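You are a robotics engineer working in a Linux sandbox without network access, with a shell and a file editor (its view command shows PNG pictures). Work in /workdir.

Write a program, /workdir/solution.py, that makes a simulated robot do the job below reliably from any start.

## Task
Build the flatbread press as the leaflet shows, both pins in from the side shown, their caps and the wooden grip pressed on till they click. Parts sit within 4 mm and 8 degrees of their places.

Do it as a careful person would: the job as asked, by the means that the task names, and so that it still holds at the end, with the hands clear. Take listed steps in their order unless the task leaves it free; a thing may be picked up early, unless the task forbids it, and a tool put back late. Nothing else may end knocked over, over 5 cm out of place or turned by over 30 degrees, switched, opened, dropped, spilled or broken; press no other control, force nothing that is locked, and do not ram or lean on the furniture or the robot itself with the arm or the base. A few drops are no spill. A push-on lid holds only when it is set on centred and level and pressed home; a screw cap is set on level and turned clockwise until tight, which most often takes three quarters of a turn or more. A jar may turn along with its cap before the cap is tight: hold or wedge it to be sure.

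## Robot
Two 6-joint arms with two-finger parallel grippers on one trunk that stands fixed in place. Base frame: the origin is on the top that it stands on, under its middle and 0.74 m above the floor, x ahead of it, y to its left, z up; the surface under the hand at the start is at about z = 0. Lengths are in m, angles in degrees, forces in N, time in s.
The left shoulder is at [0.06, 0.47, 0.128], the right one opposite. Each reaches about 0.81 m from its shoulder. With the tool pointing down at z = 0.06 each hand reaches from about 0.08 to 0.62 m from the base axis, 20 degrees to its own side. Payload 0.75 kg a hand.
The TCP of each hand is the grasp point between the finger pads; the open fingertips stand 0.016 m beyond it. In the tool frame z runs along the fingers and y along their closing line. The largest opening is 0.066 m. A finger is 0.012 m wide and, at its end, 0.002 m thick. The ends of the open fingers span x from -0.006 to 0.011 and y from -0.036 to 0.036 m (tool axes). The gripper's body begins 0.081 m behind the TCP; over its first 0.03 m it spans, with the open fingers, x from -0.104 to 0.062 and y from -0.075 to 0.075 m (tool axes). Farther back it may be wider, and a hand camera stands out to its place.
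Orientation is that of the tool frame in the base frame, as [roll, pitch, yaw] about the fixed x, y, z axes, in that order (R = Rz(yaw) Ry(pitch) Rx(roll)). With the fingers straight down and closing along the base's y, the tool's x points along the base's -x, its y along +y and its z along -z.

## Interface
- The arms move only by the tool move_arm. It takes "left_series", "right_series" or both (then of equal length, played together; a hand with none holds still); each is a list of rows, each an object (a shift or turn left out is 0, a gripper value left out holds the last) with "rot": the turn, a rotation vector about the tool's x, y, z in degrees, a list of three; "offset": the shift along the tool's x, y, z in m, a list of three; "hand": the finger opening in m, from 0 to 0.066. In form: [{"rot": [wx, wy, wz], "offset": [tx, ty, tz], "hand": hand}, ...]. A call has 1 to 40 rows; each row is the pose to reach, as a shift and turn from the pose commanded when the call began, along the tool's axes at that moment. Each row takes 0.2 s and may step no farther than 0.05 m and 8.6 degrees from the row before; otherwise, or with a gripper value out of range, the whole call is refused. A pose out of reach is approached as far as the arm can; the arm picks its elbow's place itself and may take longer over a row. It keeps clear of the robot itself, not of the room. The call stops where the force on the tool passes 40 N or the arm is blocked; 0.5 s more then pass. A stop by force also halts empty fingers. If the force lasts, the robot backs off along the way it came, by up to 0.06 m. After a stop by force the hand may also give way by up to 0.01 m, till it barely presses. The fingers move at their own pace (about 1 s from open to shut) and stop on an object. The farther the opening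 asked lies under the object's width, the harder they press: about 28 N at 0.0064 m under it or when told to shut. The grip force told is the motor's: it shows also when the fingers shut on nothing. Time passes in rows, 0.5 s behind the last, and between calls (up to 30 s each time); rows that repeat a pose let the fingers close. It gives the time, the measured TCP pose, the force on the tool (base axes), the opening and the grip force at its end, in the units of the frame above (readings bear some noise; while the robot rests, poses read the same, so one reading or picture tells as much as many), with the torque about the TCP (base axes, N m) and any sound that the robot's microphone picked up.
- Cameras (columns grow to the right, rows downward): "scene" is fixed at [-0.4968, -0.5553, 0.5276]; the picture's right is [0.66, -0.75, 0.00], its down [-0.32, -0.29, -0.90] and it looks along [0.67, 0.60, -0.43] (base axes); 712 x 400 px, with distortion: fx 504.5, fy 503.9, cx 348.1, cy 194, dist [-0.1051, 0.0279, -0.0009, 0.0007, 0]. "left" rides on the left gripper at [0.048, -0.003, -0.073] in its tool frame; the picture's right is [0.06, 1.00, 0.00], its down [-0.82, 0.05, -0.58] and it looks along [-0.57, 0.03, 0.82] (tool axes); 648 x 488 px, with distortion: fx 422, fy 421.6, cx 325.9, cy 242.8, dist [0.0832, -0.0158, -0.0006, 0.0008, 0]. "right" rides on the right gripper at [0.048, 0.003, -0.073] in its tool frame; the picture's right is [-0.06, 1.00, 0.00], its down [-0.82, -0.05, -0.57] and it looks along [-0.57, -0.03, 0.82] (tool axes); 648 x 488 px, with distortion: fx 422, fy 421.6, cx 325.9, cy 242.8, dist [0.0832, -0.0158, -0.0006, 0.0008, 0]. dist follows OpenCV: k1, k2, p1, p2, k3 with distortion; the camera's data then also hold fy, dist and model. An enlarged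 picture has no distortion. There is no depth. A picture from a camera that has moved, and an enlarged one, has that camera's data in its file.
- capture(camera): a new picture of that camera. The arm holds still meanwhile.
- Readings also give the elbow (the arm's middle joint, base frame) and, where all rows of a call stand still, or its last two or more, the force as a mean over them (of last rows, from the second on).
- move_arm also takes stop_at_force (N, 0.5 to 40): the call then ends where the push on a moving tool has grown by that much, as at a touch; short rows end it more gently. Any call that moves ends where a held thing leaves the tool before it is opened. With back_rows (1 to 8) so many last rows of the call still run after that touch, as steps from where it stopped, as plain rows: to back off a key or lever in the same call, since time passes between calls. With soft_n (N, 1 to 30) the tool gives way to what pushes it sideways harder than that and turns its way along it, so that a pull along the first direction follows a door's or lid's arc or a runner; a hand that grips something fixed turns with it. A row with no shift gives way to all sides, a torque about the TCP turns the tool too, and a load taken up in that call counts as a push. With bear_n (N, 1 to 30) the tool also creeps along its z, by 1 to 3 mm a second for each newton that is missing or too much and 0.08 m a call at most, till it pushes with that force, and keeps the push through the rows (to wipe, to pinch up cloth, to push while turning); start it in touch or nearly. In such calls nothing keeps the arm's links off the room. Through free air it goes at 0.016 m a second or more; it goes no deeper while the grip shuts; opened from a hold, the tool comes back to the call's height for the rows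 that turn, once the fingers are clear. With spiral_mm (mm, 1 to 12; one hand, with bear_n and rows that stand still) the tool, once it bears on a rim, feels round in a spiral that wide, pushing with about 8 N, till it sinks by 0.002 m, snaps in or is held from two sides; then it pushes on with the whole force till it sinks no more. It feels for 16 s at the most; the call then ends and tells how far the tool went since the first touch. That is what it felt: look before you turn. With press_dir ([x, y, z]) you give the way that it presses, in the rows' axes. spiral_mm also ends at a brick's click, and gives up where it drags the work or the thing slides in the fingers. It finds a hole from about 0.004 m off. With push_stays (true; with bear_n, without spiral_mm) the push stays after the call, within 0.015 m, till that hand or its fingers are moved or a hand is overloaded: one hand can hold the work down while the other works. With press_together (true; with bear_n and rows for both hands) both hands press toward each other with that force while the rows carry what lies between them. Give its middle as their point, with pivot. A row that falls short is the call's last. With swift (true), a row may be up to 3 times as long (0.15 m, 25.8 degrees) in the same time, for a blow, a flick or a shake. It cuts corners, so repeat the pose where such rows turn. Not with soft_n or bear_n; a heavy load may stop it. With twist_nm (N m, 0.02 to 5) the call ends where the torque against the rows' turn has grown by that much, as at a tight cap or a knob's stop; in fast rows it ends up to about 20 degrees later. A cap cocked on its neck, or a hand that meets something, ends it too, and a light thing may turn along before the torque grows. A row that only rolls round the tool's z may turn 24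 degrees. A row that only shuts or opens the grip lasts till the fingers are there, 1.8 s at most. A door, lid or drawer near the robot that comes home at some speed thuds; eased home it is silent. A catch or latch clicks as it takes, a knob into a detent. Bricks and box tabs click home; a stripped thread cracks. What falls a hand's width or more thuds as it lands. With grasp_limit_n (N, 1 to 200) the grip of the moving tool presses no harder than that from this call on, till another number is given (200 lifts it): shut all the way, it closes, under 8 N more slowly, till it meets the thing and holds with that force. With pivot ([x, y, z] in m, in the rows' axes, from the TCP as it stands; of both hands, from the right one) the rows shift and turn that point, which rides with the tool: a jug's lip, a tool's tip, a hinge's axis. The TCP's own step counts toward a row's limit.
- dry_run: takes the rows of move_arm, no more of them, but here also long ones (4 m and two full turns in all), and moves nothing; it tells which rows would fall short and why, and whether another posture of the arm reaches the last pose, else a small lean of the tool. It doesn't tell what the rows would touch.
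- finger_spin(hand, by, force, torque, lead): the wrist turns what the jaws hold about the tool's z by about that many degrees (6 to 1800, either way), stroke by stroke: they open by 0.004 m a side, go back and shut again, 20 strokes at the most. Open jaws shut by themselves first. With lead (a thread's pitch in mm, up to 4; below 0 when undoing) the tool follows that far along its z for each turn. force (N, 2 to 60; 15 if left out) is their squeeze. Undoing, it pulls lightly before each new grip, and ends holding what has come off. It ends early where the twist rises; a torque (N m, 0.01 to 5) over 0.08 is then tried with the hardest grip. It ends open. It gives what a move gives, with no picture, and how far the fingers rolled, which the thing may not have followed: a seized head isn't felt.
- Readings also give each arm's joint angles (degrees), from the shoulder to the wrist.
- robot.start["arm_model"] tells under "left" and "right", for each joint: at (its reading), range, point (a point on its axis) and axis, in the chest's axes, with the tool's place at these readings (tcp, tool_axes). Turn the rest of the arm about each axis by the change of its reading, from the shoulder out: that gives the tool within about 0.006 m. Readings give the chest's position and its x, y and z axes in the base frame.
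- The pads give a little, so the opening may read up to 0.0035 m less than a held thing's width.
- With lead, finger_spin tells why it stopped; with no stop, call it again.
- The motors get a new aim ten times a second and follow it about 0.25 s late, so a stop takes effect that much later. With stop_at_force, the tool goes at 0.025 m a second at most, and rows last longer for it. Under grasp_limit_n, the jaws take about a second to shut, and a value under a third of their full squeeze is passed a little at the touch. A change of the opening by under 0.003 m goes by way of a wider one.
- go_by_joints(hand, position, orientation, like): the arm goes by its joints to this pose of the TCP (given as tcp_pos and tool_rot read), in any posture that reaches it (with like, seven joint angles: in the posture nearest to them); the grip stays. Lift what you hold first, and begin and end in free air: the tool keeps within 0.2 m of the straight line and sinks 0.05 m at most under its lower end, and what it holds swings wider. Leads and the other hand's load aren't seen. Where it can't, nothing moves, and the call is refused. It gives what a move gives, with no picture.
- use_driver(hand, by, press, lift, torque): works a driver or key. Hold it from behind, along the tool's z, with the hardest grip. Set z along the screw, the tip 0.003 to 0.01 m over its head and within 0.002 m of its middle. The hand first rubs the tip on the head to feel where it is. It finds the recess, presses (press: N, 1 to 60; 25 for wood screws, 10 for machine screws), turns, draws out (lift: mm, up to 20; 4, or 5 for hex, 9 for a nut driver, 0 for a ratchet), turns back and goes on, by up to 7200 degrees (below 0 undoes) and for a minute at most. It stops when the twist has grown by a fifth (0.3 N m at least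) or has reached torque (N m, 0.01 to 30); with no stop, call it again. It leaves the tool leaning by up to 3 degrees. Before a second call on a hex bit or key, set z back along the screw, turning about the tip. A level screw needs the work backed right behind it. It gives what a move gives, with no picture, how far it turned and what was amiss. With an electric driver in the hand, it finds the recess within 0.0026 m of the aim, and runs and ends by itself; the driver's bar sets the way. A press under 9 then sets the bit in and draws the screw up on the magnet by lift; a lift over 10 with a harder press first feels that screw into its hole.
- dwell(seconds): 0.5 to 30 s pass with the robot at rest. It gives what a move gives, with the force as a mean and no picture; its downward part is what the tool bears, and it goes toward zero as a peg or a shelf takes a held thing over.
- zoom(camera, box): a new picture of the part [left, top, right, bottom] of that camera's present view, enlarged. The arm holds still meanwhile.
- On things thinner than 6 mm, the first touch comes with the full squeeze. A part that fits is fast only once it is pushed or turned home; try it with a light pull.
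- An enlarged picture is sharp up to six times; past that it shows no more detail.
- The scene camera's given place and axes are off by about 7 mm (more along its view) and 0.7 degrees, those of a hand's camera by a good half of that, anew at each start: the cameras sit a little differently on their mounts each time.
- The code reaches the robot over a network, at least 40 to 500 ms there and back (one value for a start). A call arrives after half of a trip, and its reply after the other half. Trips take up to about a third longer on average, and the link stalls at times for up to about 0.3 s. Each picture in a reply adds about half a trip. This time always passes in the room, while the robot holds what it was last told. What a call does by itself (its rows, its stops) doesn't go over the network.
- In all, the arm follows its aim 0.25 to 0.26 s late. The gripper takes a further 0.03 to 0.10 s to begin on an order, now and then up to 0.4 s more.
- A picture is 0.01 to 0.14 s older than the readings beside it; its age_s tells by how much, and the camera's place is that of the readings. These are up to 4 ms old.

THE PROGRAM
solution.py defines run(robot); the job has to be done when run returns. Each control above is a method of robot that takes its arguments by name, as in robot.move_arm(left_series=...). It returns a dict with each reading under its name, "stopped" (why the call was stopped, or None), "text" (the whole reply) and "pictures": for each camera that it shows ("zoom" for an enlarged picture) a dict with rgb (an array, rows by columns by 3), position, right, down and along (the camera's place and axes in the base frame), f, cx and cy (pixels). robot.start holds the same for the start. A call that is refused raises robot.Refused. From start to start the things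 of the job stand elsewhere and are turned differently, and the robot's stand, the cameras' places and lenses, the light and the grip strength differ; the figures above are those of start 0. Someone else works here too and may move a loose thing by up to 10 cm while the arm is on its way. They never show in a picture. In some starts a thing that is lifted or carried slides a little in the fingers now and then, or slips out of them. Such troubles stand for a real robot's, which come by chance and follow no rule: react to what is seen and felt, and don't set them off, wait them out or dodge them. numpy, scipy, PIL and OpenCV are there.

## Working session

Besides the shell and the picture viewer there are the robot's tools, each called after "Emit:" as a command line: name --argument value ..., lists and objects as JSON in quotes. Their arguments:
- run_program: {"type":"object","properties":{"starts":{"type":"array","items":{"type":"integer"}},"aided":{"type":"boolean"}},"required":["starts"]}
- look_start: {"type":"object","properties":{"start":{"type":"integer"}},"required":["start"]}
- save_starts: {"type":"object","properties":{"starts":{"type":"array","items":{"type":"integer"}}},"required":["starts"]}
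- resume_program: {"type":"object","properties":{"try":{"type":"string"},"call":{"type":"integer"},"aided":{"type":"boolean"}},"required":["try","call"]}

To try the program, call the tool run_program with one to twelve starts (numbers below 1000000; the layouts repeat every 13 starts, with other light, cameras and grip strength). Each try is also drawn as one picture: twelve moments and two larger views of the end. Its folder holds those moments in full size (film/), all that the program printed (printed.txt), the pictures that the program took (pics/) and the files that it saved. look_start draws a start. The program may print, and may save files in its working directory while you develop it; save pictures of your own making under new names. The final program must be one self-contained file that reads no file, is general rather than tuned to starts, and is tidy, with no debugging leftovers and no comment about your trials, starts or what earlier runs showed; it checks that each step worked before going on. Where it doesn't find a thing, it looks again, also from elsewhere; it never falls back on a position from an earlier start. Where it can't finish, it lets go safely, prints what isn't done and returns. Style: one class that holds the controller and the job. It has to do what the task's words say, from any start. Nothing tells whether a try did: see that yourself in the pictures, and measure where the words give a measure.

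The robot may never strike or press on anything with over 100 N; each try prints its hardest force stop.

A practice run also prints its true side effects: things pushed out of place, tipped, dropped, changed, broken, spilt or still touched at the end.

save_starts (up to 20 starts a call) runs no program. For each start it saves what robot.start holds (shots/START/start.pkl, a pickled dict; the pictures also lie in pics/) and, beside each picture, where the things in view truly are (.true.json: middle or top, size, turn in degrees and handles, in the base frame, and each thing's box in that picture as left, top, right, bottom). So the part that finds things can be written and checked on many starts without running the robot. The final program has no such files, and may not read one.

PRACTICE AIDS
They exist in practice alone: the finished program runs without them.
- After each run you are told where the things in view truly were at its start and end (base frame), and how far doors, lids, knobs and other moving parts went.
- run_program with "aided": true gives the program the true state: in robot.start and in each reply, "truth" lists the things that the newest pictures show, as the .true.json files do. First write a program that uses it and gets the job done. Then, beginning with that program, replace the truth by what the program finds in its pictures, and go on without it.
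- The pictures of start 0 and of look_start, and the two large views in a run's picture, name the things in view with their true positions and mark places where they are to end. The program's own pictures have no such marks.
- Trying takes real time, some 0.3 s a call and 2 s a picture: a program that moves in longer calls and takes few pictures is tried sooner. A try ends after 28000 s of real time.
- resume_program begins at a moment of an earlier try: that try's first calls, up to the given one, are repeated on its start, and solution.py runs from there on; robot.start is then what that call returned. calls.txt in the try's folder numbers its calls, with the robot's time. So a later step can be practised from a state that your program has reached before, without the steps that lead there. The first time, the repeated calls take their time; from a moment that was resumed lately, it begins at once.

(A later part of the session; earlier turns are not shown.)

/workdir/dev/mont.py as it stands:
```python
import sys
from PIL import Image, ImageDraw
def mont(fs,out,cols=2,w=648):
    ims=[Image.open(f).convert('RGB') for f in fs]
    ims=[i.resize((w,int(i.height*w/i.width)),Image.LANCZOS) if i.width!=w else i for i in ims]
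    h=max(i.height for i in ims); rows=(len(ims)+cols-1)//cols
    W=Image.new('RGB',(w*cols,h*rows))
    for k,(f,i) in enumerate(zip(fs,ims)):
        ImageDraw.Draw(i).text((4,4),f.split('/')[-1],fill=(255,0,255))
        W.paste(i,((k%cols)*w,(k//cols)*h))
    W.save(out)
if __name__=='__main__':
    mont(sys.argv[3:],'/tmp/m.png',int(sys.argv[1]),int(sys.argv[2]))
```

Emit:
run_program --starts '[1,2,3,4,5,6,7,8,9,10,11,12]' --aided true

```text
start 1: the program ran to its end; ended at 8 s after 3 calls; force stops 0; side effects: none; picture: runs/057_start1/film.png
truly, at the start (base frame, m): press base middle [0.238, 0.03, 0.033], turned -27.0 degrees; press plate middle [0.129, -0.239, 0.013], turned -28.0 degrees; press lever middle [0.135, 0.212, 0.008], turned 91.0 degrees; hinge pin middle [0.292, 0.326, 0.016], turned 180.0 degrees; hinge pin middle [0.228, 0.326, 0.016], turned 180.0 degrees; wooden grip middle [0.086, 0.299, 0.012], turned 76.0 degrees; pin cap middle [0.313, -0.191, 0.01], turned 180.0 degrees; pin cap middle [0.327, -0.256, 0.01], turned 167.0 degrees
truly, at the end (base frame, m): press base middle [0.238, 0.03, 0.033], turned -27.0 degrees; press plate middle [0.129, -0.239, 0.013], turned -28.0 degrees; press lever middle [0.135, 0.212, 0.008], turned 91.0 degrees; hinge pin middle [0.292, 0.326, 0.016], turned 180.0 degrees; hinge pin middle [0.228, 0.326, 0.016], turned 180.0 degrees; wooden grip middle [0.086, 0.299, 0.012], turned 76.0 degrees; pin cap middle [0.313, -0.191, 0.01], turned 180.0 degrees; pin cap middle [0.327, -0.256, 0.01], turned 167.0 degrees
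1

start 2: the program ran to its end; ended at 6 s after 3 calls; force stops 0; side effects: none; picture: runs/057_start2/film.png
truly, at the start (base frame, m): press base middle [0.194, -0.005, 0.033], turned 87.0 degrees; press plate middle [0.123, -0.289, 0.013], turned -104.0 degrees; press lever middle [0.127, 0.145, 0.008], turned 97.0 degrees; hinge pin middle [0.242, 0.326, 0.016], turned 180.0 degrees; hinge pin middle [0.178, 0.326, 0.016], turned 180.0 degrees; wooden grip middle [-0.041, 0.261, 0.012], turned 124.0 degrees; pin cap middle [0.262, -0.176, 0.01], turned -166.0 degrees; pin cap middle [0.324, -0.174, 0.01], turned -159.0 degrees
truly, at the end (base frame, m): press base middle [0.194, -0.005, 0.033], turned 87.0 degrees; press plate middle [0.123, -0.289, 0.013], turned -104.0 degrees; press lever middle [0.127, 0.145, 0.008], turned 97.0 degrees; hinge pin middle [0.242, 0.326, 0.016], turned 180.0 degrees; hinge pin middle [0.178, 0.326, 0.016], turned 180.0 degrees; wooden grip middle [-0.041, 0.261, 0.012], turned 124.0 degrees; pin cap middle [0.262, -0.176, 0.01], turned -166.0 degrees; pin cap middle [0.324, -0.174, 0.01], turned -159.0 degrees
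2

start 3: the program ran to its end; ended at 7 s after 3 calls; force stops 0; side effects: none; picture: runs/057_start3/film.png
truly, at the start (base frame, m): press base middle [0.191, -0.023, 0.033], turned -96.0 degrees; press plate middle [0.26, 0.329, 0.013], turned -103.0 degrees; press lever middle [0.124, -0.165, 0.008], turned -100.0 degrees; hinge pin middle [0.058, -0.276, 0.016], turned 0.0 degrees; hinge pin middle [0.122, -0.276, 0.016], turned 0.0 degrees; wooden grip middle [0.341, -0.208, 0.012], turned -97.0 degrees; pin cap middle [0.03, 0.128, 0.01], turned -42.0 degrees; pin cap middle [0.147, 0.188, 0.01], turned -20.0 degrees
truly, at the end (base frame, m): press base middle [0.191, -0.023, 0.033], turned -96.0 degrees; press plate middle [0.26, 0.329, 0.013], turned -103.0 degrees; press lever middle [0.124, -0.165, 0.008], turned -100.0 degrees; hinge pin middle [0.058, -0.276, 0.016], turned 0.0 degrees; hinge pin middle [0.122, -0.276, 0.016], turned 0.0 degrees; wooden grip middle [0.341, -0.208, 0.012], turned -97.0 degrees; pin cap middle [0.03, 0.128, 0.01], turned -42.0 degrees; pin cap middle [0.147, 0.188, 0.01], turned -20.0 degrees; leaflet middle [0.512, 0.0, 0.133], turned -93.0 degrees
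3

start 4: the program ran to its end; ended at 6 s after 3 calls; force stops 0; side effects: none; picture: runs/057_start4/film.png
truly, at the start (base frame, m): press base middle [0.178, 0.072, 0.033], turned -12.0 degrees; press plate middle [0.244, 0.347, 0.013], turned -9.0 degrees; press lever middle [0.094, -0.119, 0.008], turned -99.0 degrees; hinge pin middle [0.058, -0.276, 0.016], turned 0.0 degrees; hinge pin middle [0.122, -0.276, 0.016], turned 0.0 degrees; wooden grip middle [0.252, -0.253, 0.012], turned -82.0 degrees; pin cap middle [0.015, 0.218, 0.01], turned -23.0 degrees; pin cap middle [0.049, 0.307, 0.01], turned -19.0 degrees; leaflet middle [0.433, -0.088, 0.133], turned -98.0 degrees
truly, at the end (base frame, m): press base middle [0.178, 0.072, 0.033], turned -12.0 degrees; press plate middle [0.244, 0.347, 0.013], turned -9.0 degrees; press lever middle [0.094, -0.119, 0.008], turned -99.0 degrees; hinge pin middle [0.058, -0.276, 0.016], turned 0.0 degrees; hinge pin middle [0.122, -0.276, 0.016], turned 0.0 degrees; wooden grip middle [0.252, -0.253, 0.012], turned -82.0 degrees; pin cap middle [0.015, 0.218, 0.01], turned -23.0 degrees; pin cap middle [0.049, 0.307, 0.01], turned -19.0 degrees; leaflet middle [0.433, -0.088, 0.133], turned -98.0 degrees
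4

start 5: the program ran to its end; ended at 6 s after 3 calls; force stops 0; side effects: none; picture: runs/057_start5/film.png
truly, at the start (base frame, m): press base middle [0.168, 0.075, 0.033], turned 91.0 degrees; press plate middle [0.287, 0.388, 0.013], turned 170.0 degrees; press lever middle [0.105, -0.185, 0.008], turned -98.0 degrees; hinge pin middle [0.058, -0.276, 0.016], turned 0.0 degrees; hinge pin middle [0.122, -0.276, 0.016], turned 0.0 degrees; wooden grip middle [0.243, -0.287, 0.012], turned -80.0 degrees; pin cap middle [0.114, 0.236, 0.01], turned -4.0 degrees; pin cap middle [0.143, 0.306, 0.01], turned -18.0 degrees; leaflet middle [0.433, -0.067, 0.133], turned -88.0 degrees
truly, at the end (base frame, m): press base middle [0.168, 0.075, 0.033], turned 91.0 degrees; press plate middle [0.287, 0.388, 0.013], turned 170.0 degrees; press lever middle [0.105, -0.185, 0.008], turned -98.0 degrees; hinge pin middle [0.058, -0.276, 0.016], turned 0.0 degrees; hinge pin middle [0.122, -0.276, 0.016], turned 0.0 degrees; wooden grip middle [0.243, -0.287, 0.012], turned -80.0 degrees; pin cap middle [0.114, 0.236, 0.01], turned -4.0 degrees; pin cap middle [0.143, 0.306, 0.01], turned -18.0 degrees; leaflet middle [0.433, -0.067, 0.133], turned -88.0 degrees
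5

start 6: the program ran to its end; ended at 7 s after 3 calls; force stops 0; side effects: none; picture: runs/057_start6/film.png
truly, at the start (base frame, m): press base middle [0.23, 0.091, 0.033], turned 151.0 degrees; press plate middle [0.064, -0.204, 0.013], turned 163.0 degrees; press lever middle [0.15, 0.253, 0.008], turned 91.0 degrees; hinge pin middle [0.242, 0.376, 0.016], turned 180.0 degrees; hinge pin middle [0.178, 0.376, 0.016], turned 180.0 degrees; wooden grip middle [0.011, 0.333, 0.012], turned 108.0 degrees; pin cap middle [0.267, -0.141, 0.01], turned -180.0 degrees; pin cap middle [0.269, -0.227, 0.01], turned 172.0 degrees
truly, at the end (base frame, m): press base middle [0.23, 0.091, 0.033], turned 151.0 degrees; press plate middle [0.064, -0.204, 0.013], turned 163.0 degrees; press lever middle [0.15, 0.253, 0.008], turned 91.0 degrees; hinge pin middle [0.242, 0.376, 0.016], turned 180.0 degrees; hinge pin middle [0.178, 0.376, 0.016], turned 180.0 degrees; wooden grip middle [0.011, 0.333, 0.012], turned 108.0 degrees; pin cap middle [0.267, -0.141, 0.01], turned -180.0 degrees; pin cap middle [0.269, -0.227, 0.01], turned 172.0 degrees
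6

start 7: the program ran to its end; ended at 6 s after 3 calls; force stops 0; side effects: none; picture: runs/057_start7/film.png
truly, at the start (base frame, m): press base middle [0.177, 0.082, 0.033], turned 15.0 degrees; press plate middle [0.287, 0.343, 0.013], turned 83.0 degrees; press lever middle [0.217, -0.078, 0.008], turned -91.0 degrees; hinge pin middle [0.058, -0.276, 0.016], turned 0.0 degrees; hinge pin middle [0.122, -0.276, 0.016], turned 0.0 degrees; wooden grip middle [0.247, -0.199, 0.012], turned -78.0 degrees; pin cap middle [0.011, 0.156, 0.01], turned 22.0 degrees; pin cap middle [-0.023, 0.221, 0.01], turned -5.0 degrees; leaflet middle [0.485, -0.077, 0.133], turned -85.0 degrees
truly, at the end (base frame, m): press base middle [0.177, 0.082, 0.033], turned 15.0 degrees; press plate middle [0.287, 0.343, 0.013], turned 83.0 degrees; press lever middle [0.217, -0.078, 0.008], turned -91.0 degrees; hinge pin middle [0.058, -0.276, 0.016], turned 0.0 degrees; hinge pin middle [0.122, -0.276, 0.016], turned 0.0 degrees; wooden grip middle [0.247, -0.199, 0.012], turned -78.0 degrees; pin cap middle [0.011, 0.156, 0.01], turned 22.0 degrees; pin cap middle [-0.023, 0.221, 0.01], turned -5.0 degrees; leaflet middle [0.485, -0.077, 0.133], turned -85.0 degrees
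7

start 8: the program ran to its end; ended at 7 s after 3 calls; force stops 0; side effects: none; picture: runs/057_start8/film.png
truly, at the start (base frame, m): press base middle [0.2, -0.006, 0.033], turned 110.0 degrees; press plate middle [0.055, -0.269, 0.013], turned -47.0 degrees; press lever middle [0.127, 0.234, 0.008], turned 85.0 degrees; hinge pin middle [0.242, 0.326, 0.016], turned 180.0 degrees; hinge pin middle [0.178, 0.326, 0.016], turned 180.0 degrees; wooden grip middle [0.038, 0.32, 0.012], turned 117.0 degrees; pin cap middle [0.209, -0.199, 0.01], turned 158.0 degrees; pin cap middle [0.278, -0.253, 0.01], turned -155.0 degrees
truly, at the end (base frame, m): press base middle [0.2, -0.006, 0.033], turned 110.0 degrees; press plate middle [0.055, -0.269, 0.013], turned -47.0 degrees; press lever middle [0.127, 0.234, 0.008], turned 85.0 degrees; hinge pin middle [0.242, 0.326, 0.016], turned 180.0 degrees; hinge pin middle [0.178, 0.326, 0.016], turned 180.0 degrees; wooden grip middle [0.038, 0.32, 0.012], turned 117.0 degrees; pin cap middle [0.209, -0.199, 0.01], turned 158.0 degrees; pin cap middle [0.278, -0.253, 0.01], turned -155.0 degrees
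8

start 9: the program ran to its end; ended at 6 s after 3 calls; force stops 0; side effects: none; picture: runs/057_start9/film.png
truly, at the start (base frame, m): press base middle [0.23, 0.102, 0.033], turned -34.0 degrees; press plate middle [0.301, 0.384, 0.013], turned -18.0 degrees; press lever middle [0.197, -0.138, 0.008], turned -109.0 degrees; hinge pin middle [0.058, -0.276, 0.016], turned 0.0 degrees; hinge pin middle [0.122, -0.276, 0.016], turned 0.0 degrees; wooden grip middle [0.258, -0.294, 0.012], turned -71.0 degrees; pin cap middle [0.009, 0.213, 0.01], turned -13.0 degrees; pin cap middle [-0.011, 0.263, 0.01], turned 14.0 degrees; leaflet middle [0.513, 0.013, 0.133], turned -88.0 degrees
truly, at the end (base frame, m): press base middle [0.23, 0.102, 0.033], turned -34.0 degrees; press plate middle [0.301, 0.384, 0.013], turned -18.0 degrees; press lever middle [0.197, -0.138, 0.008], turned -109.0 degrees; hinge pin middle [0.058, -0.276, 0.016], turned 0.0 degrees; hinge pin middle [0.122, -0.276, 0.016], turned 0.0 degrees; wooden grip middle [0.258, -0.294, 0.012], turned -71.0 degrees; pin cap middle [0.009, 0.213, 0.01], turned -13.0 degrees; pin cap middle [-0.011, 0.263, 0.01], turned 14.0 degrees; leaflet middle [0.513, 0.013, 0.133], turned -88.0 degrees
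9

start 10: the program ran to its end; ended at 6 s after 3 calls; force stops 0; side effects: none; picture: runs/057_start10/film.png
truly, at the start (base frame, m): press base middle [0.197, -0.038, 0.033], turned 95.0 degrees; press plate middle [0.087, -0.297, 0.013], turned -107.0 degrees; press lever middle [0.159, 0.137, 0.008], turned 103.0 degrees; hinge pin middle [0.242, 0.276, 0.016], turned 180.0 degrees; hinge pin middle [0.178, 0.276, 0.016], turned 180.0 degrees; wooden grip middle [-0.03, 0.139, 0.012], turned 61.0 degrees; pin cap middle [0.243, -0.198, 0.01], turned -172.0 degrees; pin cap middle [0.298, -0.186, 0.01], turned -140.0 degrees
truly, at the end (base frame, m): press base middle [0.197, -0.038, 0.033], turned 95.0 degrees; press plate middle [0.087, -0.297, 0.013], turned -107.0 degrees; press lever middle [0.159, 0.137, 0.008], turned 103.0 degrees; hinge pin middle [0.242, 0.276, 0.016], turned 180.0 degrees; hinge pin middle [0.178, 0.276, 0.016], turned 180.0 degrees; wooden grip middle [-0.03, 0.139, 0.012], turned 61.0 degrees; pin cap middle [0.243, -0.198, 0.01], turned -172.0 degrees; pin cap middle [0.298, -0.186, 0.01], turned -140.0 degrees
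10

start 11: the program ran to its end; ended at 6 s after 3 calls; force stops 0; side effects: none; picture: runs/057_start11/film.png
truly, at the start (base frame, m): press base middle [0.191, 0.037, 0.033], turned 0.0 degrees; press plate middle [0.04, -0.286, 0.013], turned -41.0 degrees; press lever middle [0.051, 0.212, 0.008], turned 97.0 degrees; hinge pin middle [0.192, 0.326, 0.016], turned 180.0 degrees; hinge pin middle [0.128, 0.326, 0.016], turned 180.0 degrees; wooden grip middle [-0.039, 0.307, 0.012], turned 110.0 degrees; pin cap middle [0.195, -0.11, 0.01], turned 148.0 degrees; pin cap middle [0.254, -0.201, 0.01], turned -164.0 degrees
truly, at the end (base frame, m): press base middle [0.191, 0.037, 0.033], turned 0.0 degrees; press plate middle [0.04, -0.286, 0.013], turned -41.0 degrees; press lever middle [0.051, 0.212, 0.008], turned 97.0 degrees; hinge pin middle [0.192, 0.326, 0.016], turned 180.0 degrees; hinge pin middle [0.128, 0.326, 0.016], turned 180.0 degrees; wooden grip middle [-0.039, 0.307, 0.012], turned 110.0 degrees; pin cap middle [0.195, -0.11, 0.01], turned 148.0 degrees; pin cap middle [0.254, -0.201, 0.01], turned -164.0 degrees
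11

start 12: the program ran to its end; ended at 6 s after 3 calls; force stops 0; side effects: none; picture: runs/057_start12/film.png
truly, at the start (base frame, m): press base middle [0.15, -0.006, 0.033], turned -5.0 degrees; press plate middle [0.067, -0.26, 0.013], turned -80.0 degrees; press lever middle [0.056, 0.235, 0.008], turned 91.0 degrees; hinge pin middle [0.192, 0.326, 0.016], turned 180.0 degrees; hinge pin middle [0.128, 0.326, 0.016], turned 180.0 degrees; wooden grip middle [0.064, 0.182, 0.012], turned 76.0 degrees; pin cap middle [0.272, -0.097, 0.01], turned 159.0 degrees; pin cap middle [0.249, -0.188, 0.01], turned 152.0 degrees
truly, at the end (base frame, m): press base middle [0.15, -0.006, 0.033], turned -5.0 degrees; press plate middle [0.067, -0.26, 0.013], turned -80.0 degrees; press lever middle [0.056, 0.235, 0.008], turned 91.0 degrees; hinge pin middle [0.192, 0.326, 0.016], turned 180.0 degrees; hinge pin middle [0.128, 0.326, 0.016], turned 180.0 degrees; wooden grip middle [0.064, 0.182, 0.012], turned 76.0 degrees; pin cap middle [0.272, -0.097, 0.01], turned 159.0 degrees; pin cap middle [0.249, -0.188, 0.01], turned 152.0 degrees
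12
```

```bash
cd /workdir; cp /tmp/final_candidate.py solution.py; ls runs/057_start*/pics/*zoom.png; python3 dev/mont.py 3 640 $(for k in 1 2 3 4 5 6; do ls runs/057_start$k/pics/*zoom.png; done); cp /tmp/m.png /tmp/m0.png;  python3 dev/mont.py 3 640 $(for k in 7 8 9 10 11 12; do ls runs/057_start$k/pics/*zoom.png; done)
```

```text
runs/057_start1/pics/004_zoom.png
runs/057_start10/pics/004_zoom.png
runs/057_start11/pics/004_zoom.png
runs/057_start12/pics/004_zoom.png
runs/057_start2/pics/004_zoom.png
runs/057_start3/pics/004_zoom.png
runs/057_start4/pics/004_zoom.png
runs/057_start5/pics/004_zoom.png
runs/057_start6/pics/004_zoom.png
runs/057_start7/pics/004_zoom.png
runs/057_start8/pics/004_zoom.png
runs/057_start9/pics/004_zoom.png
```

View /tmp/m0.png

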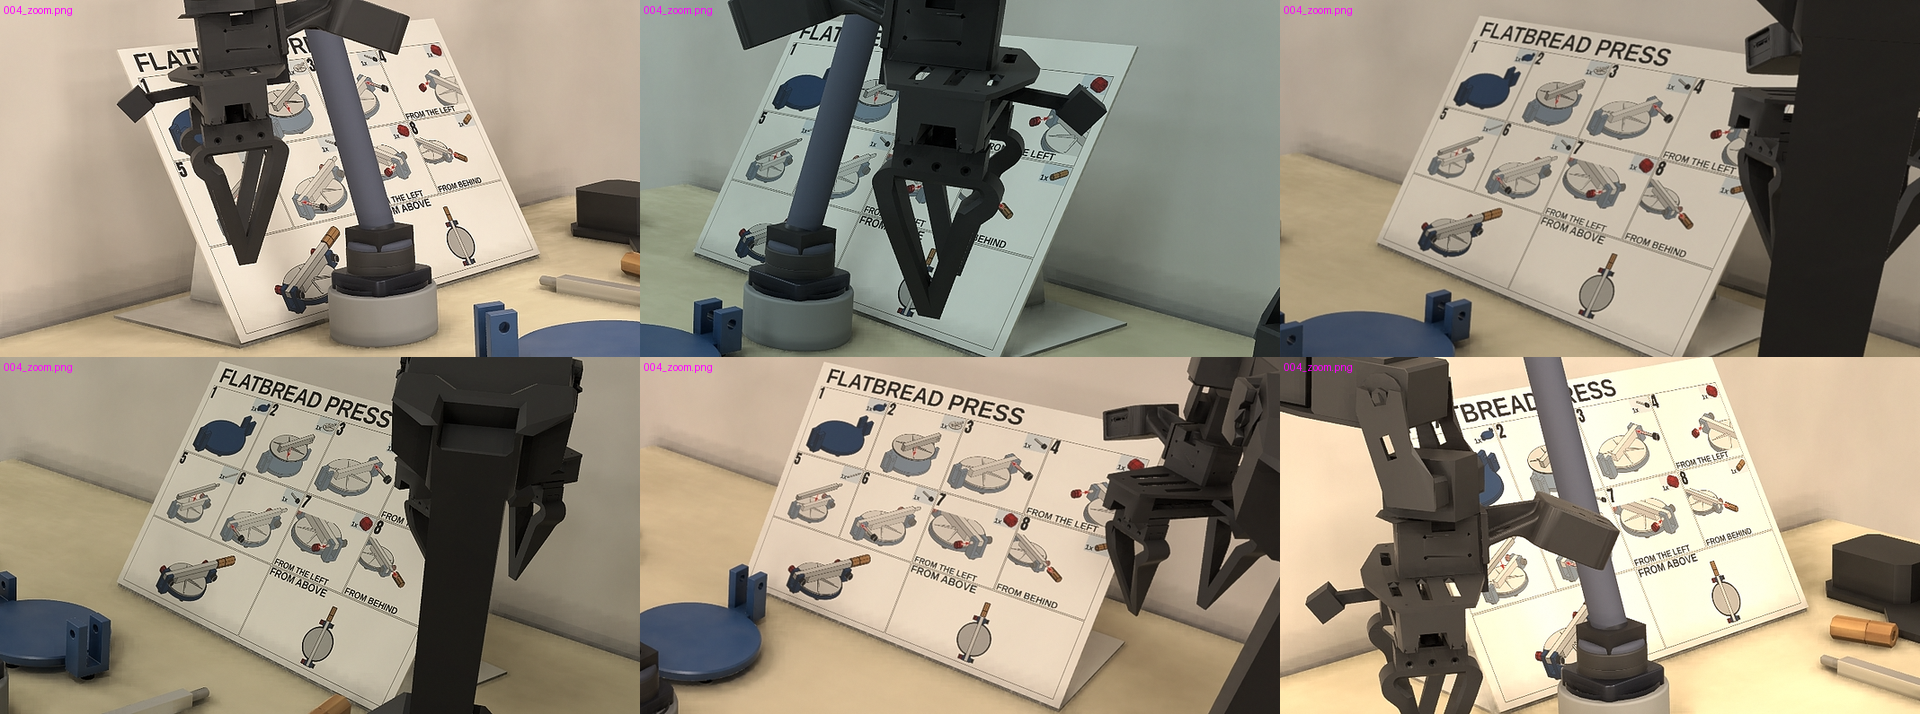

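View /tmp/m.png

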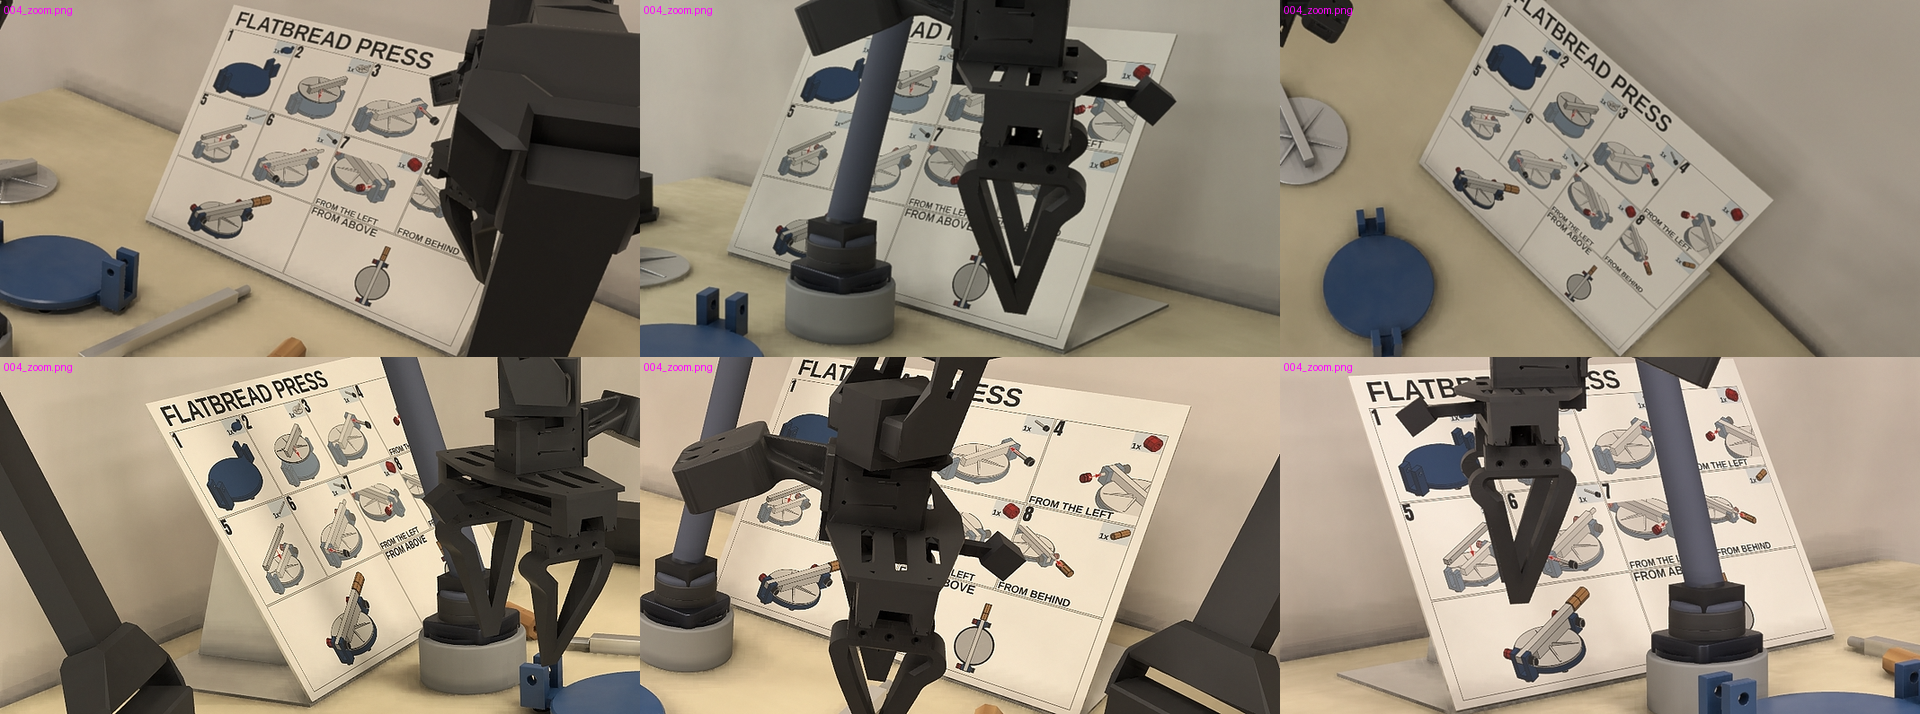

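```bash
cd /workdir; python3 dev/make.py; cmp solution.py /tmp/final_candidate.py && python3 -m py_compile solution.py && grep -n -E "open\(|pickle|truth|import " solution.py; grep -n "#" solution.py | grep -v -- "-----" | cut -c1-170
```

```text
unused: ['_', '__init__', 'run']
undefined: ['trouble']
1993 lines; longest 143
2:import re
3:from functools import lru_cache
4:from heapq import heappop, heappush
5:from itertools import accumulate, groupby, product, takewhile
6:from types import SimpleNamespace as Bag
8:import cv2
9:import numpy as np
10:from scipy.optimize import least_squares
11:from scipy.spatial import ConvexHull
12:from scipy.spatial.transform import Rotation
182:# Each part's x is its working direction: to the low fork, the lug, the peg, the tip or the bore's mouth.
184:OPEN, SPARE = 66, 13    # the fingers' widest opening, and how much wider than a part they come down on it
185:SQUEEZE = 8.5           # how much narrower than a part's width they may read and still hold it
210:    form.trust *= np.where((np.abs(form.core[:, 0] - 100 * MM) < 90 * MM), 0.2, 1)    # only its ends tell where it lies lengthwise
283:# rests: the ways in which the thing can come to lie, on the bare table first; middle: of its bulk; width: between the fingers;
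284:# match: the least share of its outline to be seen; colour: bounds of its tones against the table's; area: of its patch, in mm².
318:PAD = shift(3.5, 0, 10)    # the middle of the finger pads' ends
319:BACK = shift(z=-40)        # from a grasp to where the hand waits before it
327:# Where each part belongs on its mate, and so in the base's frame.
337:# grasps: those with which the part can be mounted, the plainest first; others: those that only serve to move it;
338:# spins, rolls: how the hand may be turned about the part's axis to take it, and to mount it;
339:# nose: the point that meets its mate first; tail: the point steered after that; axis: the way it goes in;
340:# mouth, stop, enough: how far from its seat the two meet, the guiding ends, and it may stick;
341:# sight: how well it must be lined up; play: how it may lie once it is mounted.
364:# Poses of the nearly shut hand whose fingertips back a pin's head, in the pin's frame.
397:PLAY = np.array([0.3, 0.65, 0.46, 0.18, 0.15, 0.25]) * DEG    # how far friction lets each joint trail its aim
398:CREEP = np.array([0.035, 0.03, 0.08, 0.2, 0.15, 0.01])        # share of that lag that it makes up in a second
399:STIFFNESS = np.array([1.0, 2.5, 2.6, 1.6, 0.5, 0.5]) / DEG    # of the joints, in N m for each radian
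484:        if norm(twist[3:] - before[3:]) > np.pi:    # past half a turn, keep turning the same way round
786:        self.places = {"leaflet": shift(310)}    # till it is seen, the far side of the table is left to the leaflet
787:        self.floor = 0.07                        # and till the parts are seen, the hands stay over all of them
789:        self.homes, self.strayed = {}, {}        # where parts were picked up, and where those that left their places were last
790:        self.snapped = self.askew = False        # whether the part in hand has clicked on, and whether the last one must be laid anew
1366:            glinting = view is not views[0] and names[0] != "base"    # from afar, steel may take on the table's colour
```

Emit:
run_program --starts '[96,97,98,99,100,101,102,103,104,105,106,109]'

```text
start 96: the program ran to its end; ended at 1227 s after 911 calls; force stops 0; side effects: none; picture: runs/058_start96/film.png
truly, at the start (base frame, m): press base middle [0.168, 0.075, 0.033], turned 91.0 degrees; press plate middle [0.287, 0.388, 0.013], turned 170.0 degrees; press lever middle [0.105, -0.185, 0.008], turned -98.0 degrees; hinge pin middle [0.058, -0.276, 0.016], turned 0.0 degrees; hinge pin middle [0.122, -0.276, 0.016], turned 0.0 degrees; wooden grip middle [0.243, -0.287, 0.012], turned -80.0 degrees; pin cap middle [0.114, 0.236, 0.01], turned -4.0 degrees; pin cap middle [0.143, 0.306, 0.01], turned -18.0 degrees; leaflet middle [0.433, -0.067, 0.133], turned -88.0 degrees
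truly, at the end (base frame, m): press base middle [0.185, -0.003, 0.033], turned 171.0 degrees; press plate middle [0.181, -0.018, 0.033], turned 172.0 degrees; press lever middle [0.183, -0.017, 0.054], turned 171.0 degrees; hinge pin middle [0.199, 0.093, 0.053], turned -99.0 degrees; hinge pin middle [0.168, -0.098, 0.033], turned -100.0 degrees; wooden grip middle [0.163, -0.147, 0.054], turned 171.0 degrees; pin cap middle [0.201, -0.104, 0.033], turned 80.0 degrees; pin cap middle [0.231, 0.088, 0.053], turned -99.0 degrees; leaflet middle [0.433, -0.067, 0.133], turned -88.0 degrees
Trouble: the plate's hole isn't in line with the fork's.
Trouble: the low pin doesn't go in.
The press is built.

start 97: the program ran to its end; ended at 826 s after 651 calls; force stops 0; side effects: none; picture: runs/058_start97/film.png
truly, at the start (base frame, m): press base middle [0.23, 0.091, 0.033], turned 151.0 degrees; press plate middle [0.064, -0.204, 0.013], turned 163.0 degrees; press lever middle [0.15, 0.253, 0.008], turned 91.0 degrees; hinge pin middle [0.242, 0.376, 0.016], turned 180.0 degrees; hinge pin middle [0.178, 0.376, 0.016], turned 180.0 degrees; wooden grip middle [0.011, 0.333, 0.012], turned 108.0 degrees; pin cap middle [0.267, -0.141, 0.01], turned -180.0 degrees; pin cap middle [0.269, -0.227, 0.01], turned 172.0 degrees
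truly, at the end (base frame, m): press base middle [0.24, 0.067, 0.033], turned 130.0 degrees; press plate middle [0.228, 0.057, 0.033], turned 131.0 degrees; press lever middle [0.229, 0.058, 0.054], turned 130.0 degrees; hinge pin middle [0.165, 0.006, 0.033], turned 41.0 degrees; hinge pin middle [0.312, 0.131, 0.053], turned -140.0 degrees; wooden grip middle [0.128, -0.027, 0.054], turned 130.0 degrees; pin cap middle [0.334, 0.106, 0.053], turned -140.0 degrees; pin cap middle [0.187, -0.019, 0.033], turned -139.0 degrees
The press is built.

start 98: the program ran to its end; ended at 1124 s after 821 calls; force stops 0; side effects: none; picture: runs/058_start98/film.png
truly, at the start (base frame, m): press base middle [0.177, 0.082, 0.033], turned 15.0 degrees; press plate middle [0.287, 0.343, 0.013], turned 83.0 degrees; press lever middle [0.217, -0.078, 0.008], turned -91.0 degrees; hinge pin middle [0.058, -0.276, 0.016], turned 0.0 degrees; hinge pin middle [0.122, -0.276, 0.016], turned 0.0 degrees; wooden grip middle [0.247, -0.199, 0.012], turned -78.0 degrees; pin cap middle [0.011, 0.156, 0.01], turned 22.0 degrees; pin cap middle [-0.023, 0.221, 0.01], turned -5.0 degrees; leaflet middle [0.485, -0.077, 0.133], turned -85.0 degrees
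truly, at the end (base frame, m): press base middle [0.216, 0.088, 0.033], turned -168.0 degrees; press plate middle [0.22, 0.073, 0.033], turned -168.0 degrees; press lever middle [0.219, 0.073, 0.054], turned -168.0 degrees; hinge pin middle [0.194, 0.182, 0.053], turned -78.0 degrees; hinge pin middle [0.235, -0.007, 0.033], turned -78.0 degrees; wooden grip middle [0.247, -0.055, 0.054], turned -168.0 degrees; pin cap middle [0.226, 0.189, 0.053], turned -78.0 degrees; pin cap middle [0.267, 0.0, 0.033], turned -78.0 degrees; leaflet middle [0.485, -0.077, 0.133], turned -85.0 degrees
Trouble: the low cap has slid off its pin.
The press is built.

start 99: the program ran to its end; ended at 956 s after 682 calls; force stops 0; side effects: none; picture: runs/058_start99/film.png
truly, at the start (base frame, m): press base middle [0.2, -0.006, 0.033], turned 110.0 degrees; press plate middle [0.055, -0.269, 0.013], turned -47.0 degrees; press lever middle [0.127, 0.234, 0.008], turned 85.0 degrees; hinge pin middle [0.242, 0.326, 0.016], turned 180.0 degrees; hinge pin middle [0.178, 0.326, 0.016], turned 180.0 degrees; wooden grip middle [0.038, 0.32, 0.012], turned 117.0 degrees; pin cap middle [0.209, -0.199, 0.01], turned 158.0 degrees; pin cap middle [0.278, -0.253, 0.01], turned -155.0 degrees
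truly, at the end (base frame, m): press base middle [0.229, 0.051, 0.033], turned 49.0 degrees; press plate middle [0.217, 0.061, 0.033], turned 49.0 degrees; press lever middle [0.218, 0.061, 0.054], turned 50.0 degrees; hinge pin middle [0.157, 0.116, 0.033], turned 139.0 degrees; hinge pin middle [0.304, -0.011, 0.053], turned 139.0 degrees; wooden grip middle [0.118, 0.146, 0.054], turned 50.0 degrees; pin cap middle [0.135, 0.091, 0.033], turned 139.0 degrees; pin cap middle [0.283, -0.036, 0.053], turned 139.0 degrees
The press is built.

start 100: the program ran to its end; ended at 975 s after 679 calls; force stops 0; side effects: none; picture: runs/058_start100/film.png
truly, at the start (base frame, m): press base middle [0.23, 0.102, 0.033], turned -34.0 degrees; press plate middle [0.301, 0.384, 0.013], turned -18.0 degrees; press lever middle [0.197, -0.138, 0.008], turned -109.0 degrees; hinge pin middle [0.058, -0.276, 0.016], turned 0.0 degrees; hinge pin middle [0.122, -0.276, 0.016], turned 0.0 degrees; wooden grip middle [0.258, -0.294, 0.012], turned -71.0 degrees; pin cap middle [0.009, 0.213, 0.01], turned -13.0 degrees; pin cap middle [-0.011, 0.263, 0.01], turned 14.0 degrees; leaflet middle [0.513, 0.013, 0.133], turned -88.0 degrees
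truly, at the end (base frame, m): press base middle [0.255, 0.067, 0.033], turned -137.0 degrees; press plate middle [0.266, 0.055, 0.033], turned -136.0 degrees; press lever middle [0.265, 0.056, 0.054], turned -138.0 degrees; hinge pin middle [0.189, 0.138, 0.053], turned -47.0 degrees; hinge pin middle [0.32, -0.005, 0.033], turned -48.0 degrees; wooden grip middle [0.354, -0.041, 0.054], turned -138.0 degrees; pin cap middle [0.344, 0.017, 0.033], turned -47.0 degrees; pin cap middle [0.213, 0.16, 0.053], turned -47.0 degrees; leaflet middle [0.513, 0.013, 0.133], turned -88.0 degrees
The press is built.

start 101: the program ran to its end; ended at 867 s after 589 calls; force stops 0; side effects: none; picture: runs/058_start101/film.png
truly, at the start (base frame, m): press base middle [0.197, -0.038, 0.033], turned 95.0 degrees; press plate middle [0.087, -0.297, 0.013], turned -107.0 degrees; press lever middle [0.159, 0.137, 0.008], turned 103.0 degrees; hinge pin middle [0.242, 0.276, 0.016], turned 180.0 degrees; hinge pin middle [0.178, 0.276, 0.016], turned 180.0 degrees; wooden grip middle [-0.03, 0.139, 0.012], turned 61.0 degrees; pin cap middle [0.243, -0.198, 0.01], turned -172.0 degrees; pin cap middle [0.298, -0.186, 0.01], turned -140.0 degrees
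truly, at the end (base frame, m): press base middle [0.25, -0.025, 0.033], turned 14.0 degrees; press plate middle [0.245, -0.01, 0.033], turned 14.0 degrees; press lever middle [0.246, -0.011, 0.054], turned 14.0 degrees; hinge pin middle [0.227, 0.069, 0.033], turned 104.0 degrees; hinge pin middle [0.275, -0.119, 0.053], turned 104.0 degrees; wooden grip middle [0.213, 0.116, 0.054], turned 14.0 degrees; pin cap middle [0.195, 0.061, 0.033], turned 104.0 degrees; pin cap middle [0.243, -0.127, 0.053], turned 104.0 degrees
The press is built.

start 102: the program ran to its end; ended at 964 s after 689 calls; force stops 0; side effects: none; picture: runs/058_start102/film.png
truly, at the start (base frame, m): press base middle [0.191, 0.037, 0.033], turned 0.0 degrees; press plate middle [0.04, -0.286, 0.013], turned -41.0 degrees; press lever middle [0.051, 0.212, 0.008], turned 97.0 degrees; hinge pin middle [0.192, 0.326, 0.016], turned 180.0 degrees; hinge pin middle [0.128, 0.326, 0.016], turned 180.0 degrees; wooden grip middle [-0.039, 0.307, 0.012], turned 110.0 degrees; pin cap middle [0.195, -0.11, 0.01], turned 148.0 degrees; pin cap middle [0.254, -0.201, 0.01], turned -164.0 degrees
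truly, at the end (base frame, m): press base middle [0.189, 0.056, 0.033], turned -1.0 degrees; press plate middle [0.188, 0.071, 0.033], turned 0.0 degrees; press lever middle [0.188, 0.071, 0.054], turned -1.0 degrees; hinge pin middle [0.191, 0.152, 0.033], turned 90.0 degrees; hinge pin middle [0.189, -0.041, 0.053], turned 89.0 degrees; wooden grip middle [0.19, 0.202, 0.054], turned -1.0 degrees; pin cap middle [0.158, 0.152, 0.033], turned -90.0 degrees; pin cap middle [0.156, -0.041, 0.053], turned 90.0 degrees
The press is built.

start 103: the program ran to its end; ended at 1125 s after 656 calls; force stops 0; side effects: none; picture: runs/058_start103/film.png
truly, at the start (base frame, m): press base middle [0.15, -0.006, 0.033], turned -5.0 degrees; press plate middle [0.067, -0.26, 0.013], turned -80.0 degrees; press lever middle [0.056, 0.235, 0.008], turned 91.0 degrees; hinge pin middle [0.192, 0.326, 0.016], turned 180.0 degrees; hinge pin middle [0.128, 0.326, 0.016], turned 180.0 degrees; wooden grip middle [0.064, 0.182, 0.012], turned 76.0 degrees; pin cap middle [0.272, -0.097, 0.01], turned 159.0 degrees; pin cap middle [0.249, -0.188, 0.01], turned 152.0 degrees
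truly, at the end (base frame, m): press base middle [0.203, 0.021, 0.033], turned -5.0 degrees; press plate middle [0.205, 0.036, 0.033], turned -5.0 degrees; press lever middle [0.205, 0.035, 0.054], turned -6.0 degrees; hinge pin middle [0.214, 0.116, 0.033], turned 84.0 degrees; hinge pin middle [0.196, -0.076, 0.053], turned 85.0 degrees; wooden grip middle [0.217, 0.166, 0.054], turned -6.0 degrees; pin cap middle [0.181, 0.119, 0.033], turned 84.0 degrees; pin cap middle [0.163, -0.073, 0.053], turned 85.0 degrees
Trouble: the plate slipped out of the fingers.
The press is built.

start 104: the program ran to its end; ended at 932 s after 632 calls; force stops 0; side effects: none; picture: runs/058_start104/film.png
truly, at the start (base frame, m): press base middle [0.223, 0.034, 0.033], turned 139.0 degrees; press plate middle [0.203, 0.317, 0.013], turned -88.0 degrees; press lever middle [0.18, -0.164, 0.008], turned -98.0 degrees; hinge pin middle [0.058, -0.276, 0.016], turned 0.0 degrees; hinge pin middle [0.122, -0.276, 0.016], turned 0.0 degrees; wooden grip middle [0.184, -0.272, 0.012], turned -84.0 degrees; pin cap middle [0.009, 0.094, 0.01], turned -24.0 degrees; pin cap middle [0.053, 0.206, 0.01], turned 17.0 degrees; leaflet middle [0.501, 0.005, 0.133], turned -91.0 degrees
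truly, at the end (base frame, m): press base middle [0.248, 0.048, 0.033], turned 167.0 degrees; press plate middle [0.245, 0.033, 0.033], turned 167.0 degrees; press lever middle [0.245, 0.033, 0.054], turned 167.0 degrees; hinge pin middle [0.268, 0.143, 0.053], turned -103.0 degrees; hinge pin middle [0.225, -0.046, 0.033], turned 77.0 degrees; wooden grip middle [0.215, -0.095, 0.054], turned 167.0 degrees; pin cap middle [0.257, -0.053, 0.033], turned 77.0 degrees; pin cap middle [0.3, 0.135, 0.053], turned -103.0 degrees; leaflet middle [0.501, 0.005, 0.133], turned -91.0 degrees
The press is built.

start 105: the program ran to its end; ended at 865 s after 588 calls; force stops 0; side effects: none; picture: runs/058_start105/film.png
truly, at the start (base frame, m): press base middle [0.238, 0.03, 0.033], turned -27.0 degrees; press plate middle [0.129, -0.239, 0.013], turned -28.0 degrees; press lever middle [0.135, 0.212, 0.008], turned 91.0 degrees; hinge pin middle [0.292, 0.326, 0.016], turned 180.0 degrees; hinge pin middle [0.228, 0.326, 0.016], turned 180.0 degrees; wooden grip middle [0.086, 0.299, 0.012], turned 76.0 degrees; pin cap middle [0.313, -0.191, 0.01], turned 180.0 degrees; pin cap middle [0.327, -0.256, 0.01], turned 167.0 degrees
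truly, at the end (base frame, m): press base middle [0.238, 0.03, 0.033], turned -27.0 degrees; press plate middle [0.245, 0.044, 0.033], turned -27.0 degrees; press lever middle [0.244, 0.045, 0.054], turned -27.0 degrees; hinge pin middle [0.283, 0.116, 0.033], turned 63.0 degrees; hinge pin middle [0.195, -0.057, 0.053], turned 63.0 degrees; wooden grip middle [0.303, 0.161, 0.054], turned -27.0 degrees; pin cap middle [0.166, -0.042, 0.053], turned 63.0 degrees; pin cap middle [0.253, 0.131, 0.033], turned -117.0 degrees
The press is built.

start 106: the program ran to its end; ended at 878 s after 688 calls; force stops 0; side effects: none; picture: runs/058_start106/film.png
truly, at the start (base frame, m): press base middle [0.194, -0.005, 0.033], turned 87.0 degrees; press plate middle [0.123, -0.289, 0.013], turned -104.0 degrees; press lever middle [0.127, 0.145, 0.008], turned 97.0 degrees; hinge pin middle [0.242, 0.326, 0.016], turned 180.0 degrees; hinge pin middle [0.178, 0.326, 0.016], turned 180.0 degrees; wooden grip middle [-0.041, 0.261, 0.012], turned 124.0 degrees; pin cap middle [0.262, -0.176, 0.01], turned -166.0 degrees; pin cap middle [0.324, -0.174, 0.01], turned -159.0 degrees
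truly, at the end (base frame, m): press base middle [0.238, -0.039, 0.033], turned 29.0 degrees; press plate middle [0.232, -0.024, 0.033], turned 30.0 degrees; press lever middle [0.231, -0.026, 0.054], turned 29.0 degrees; hinge pin middle [0.193, 0.047, 0.033], turned 119.0 degrees; hinge pin middle [0.286, -0.123, 0.053], turned 119.0 degrees; wooden grip middle [0.168, 0.089, 0.054], turned 29.0 degrees; pin cap middle [0.257, -0.139, 0.053], turned 119.0 degrees; pin cap middle [0.164, 0.031, 0.033], turned 119.0 degrees
The press is built.

start 109: the program ran to its end; ended at 935 s after 655 calls; force stops 0; side effects: none; picture: runs/058_start109/film.png
truly, at the start (base frame, m): press base middle [0.168, 0.075, 0.033], turned 91.0 degrees; press plate middle [0.287, 0.388, 0.013], turned 170.0 degrees; press lever middle [0.105, -0.185, 0.008], turned -98.0 degrees; hinge pin middle [0.058, -0.276, 0.016], turned 0.0 degrees; hinge pin middle [0.122, -0.276, 0.016], turned 0.0 degrees; wooden grip middle [0.243, -0.287, 0.012], turned -80.0 degrees; pin cap middle [0.114, 0.236, 0.01], turned -4.0 degrees; pin cap middle [0.143, 0.306, 0.01], turned -18.0 degrees; leaflet middle [0.433, -0.067, 0.133], turned -88.0 degrees
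truly, at the end (base frame, m): press base middle [0.193, 0.022, 0.033], turned 170.0 degrees; press plate middle [0.19, 0.007, 0.033], turned 170.0 degrees; press lever middle [0.191, 0.008, 0.054], turned 170.0 degrees; hinge pin middle [0.209, 0.118, 0.053], turned -100.0 degrees; hinge pin middle [0.175, -0.073, 0.033], turned -101.0 degrees; wooden grip middle [0.167, -0.121, 0.054], turned 170.0 degrees; pin cap middle [0.207, -0.079, 0.033], turned 79.0 degrees; pin cap middle [0.241, 0.112, 0.053], turned -100.0 degrees; leaflet middle [0.433, -0.067, 0.133], turned -88.0 degrees
The press is built.
```

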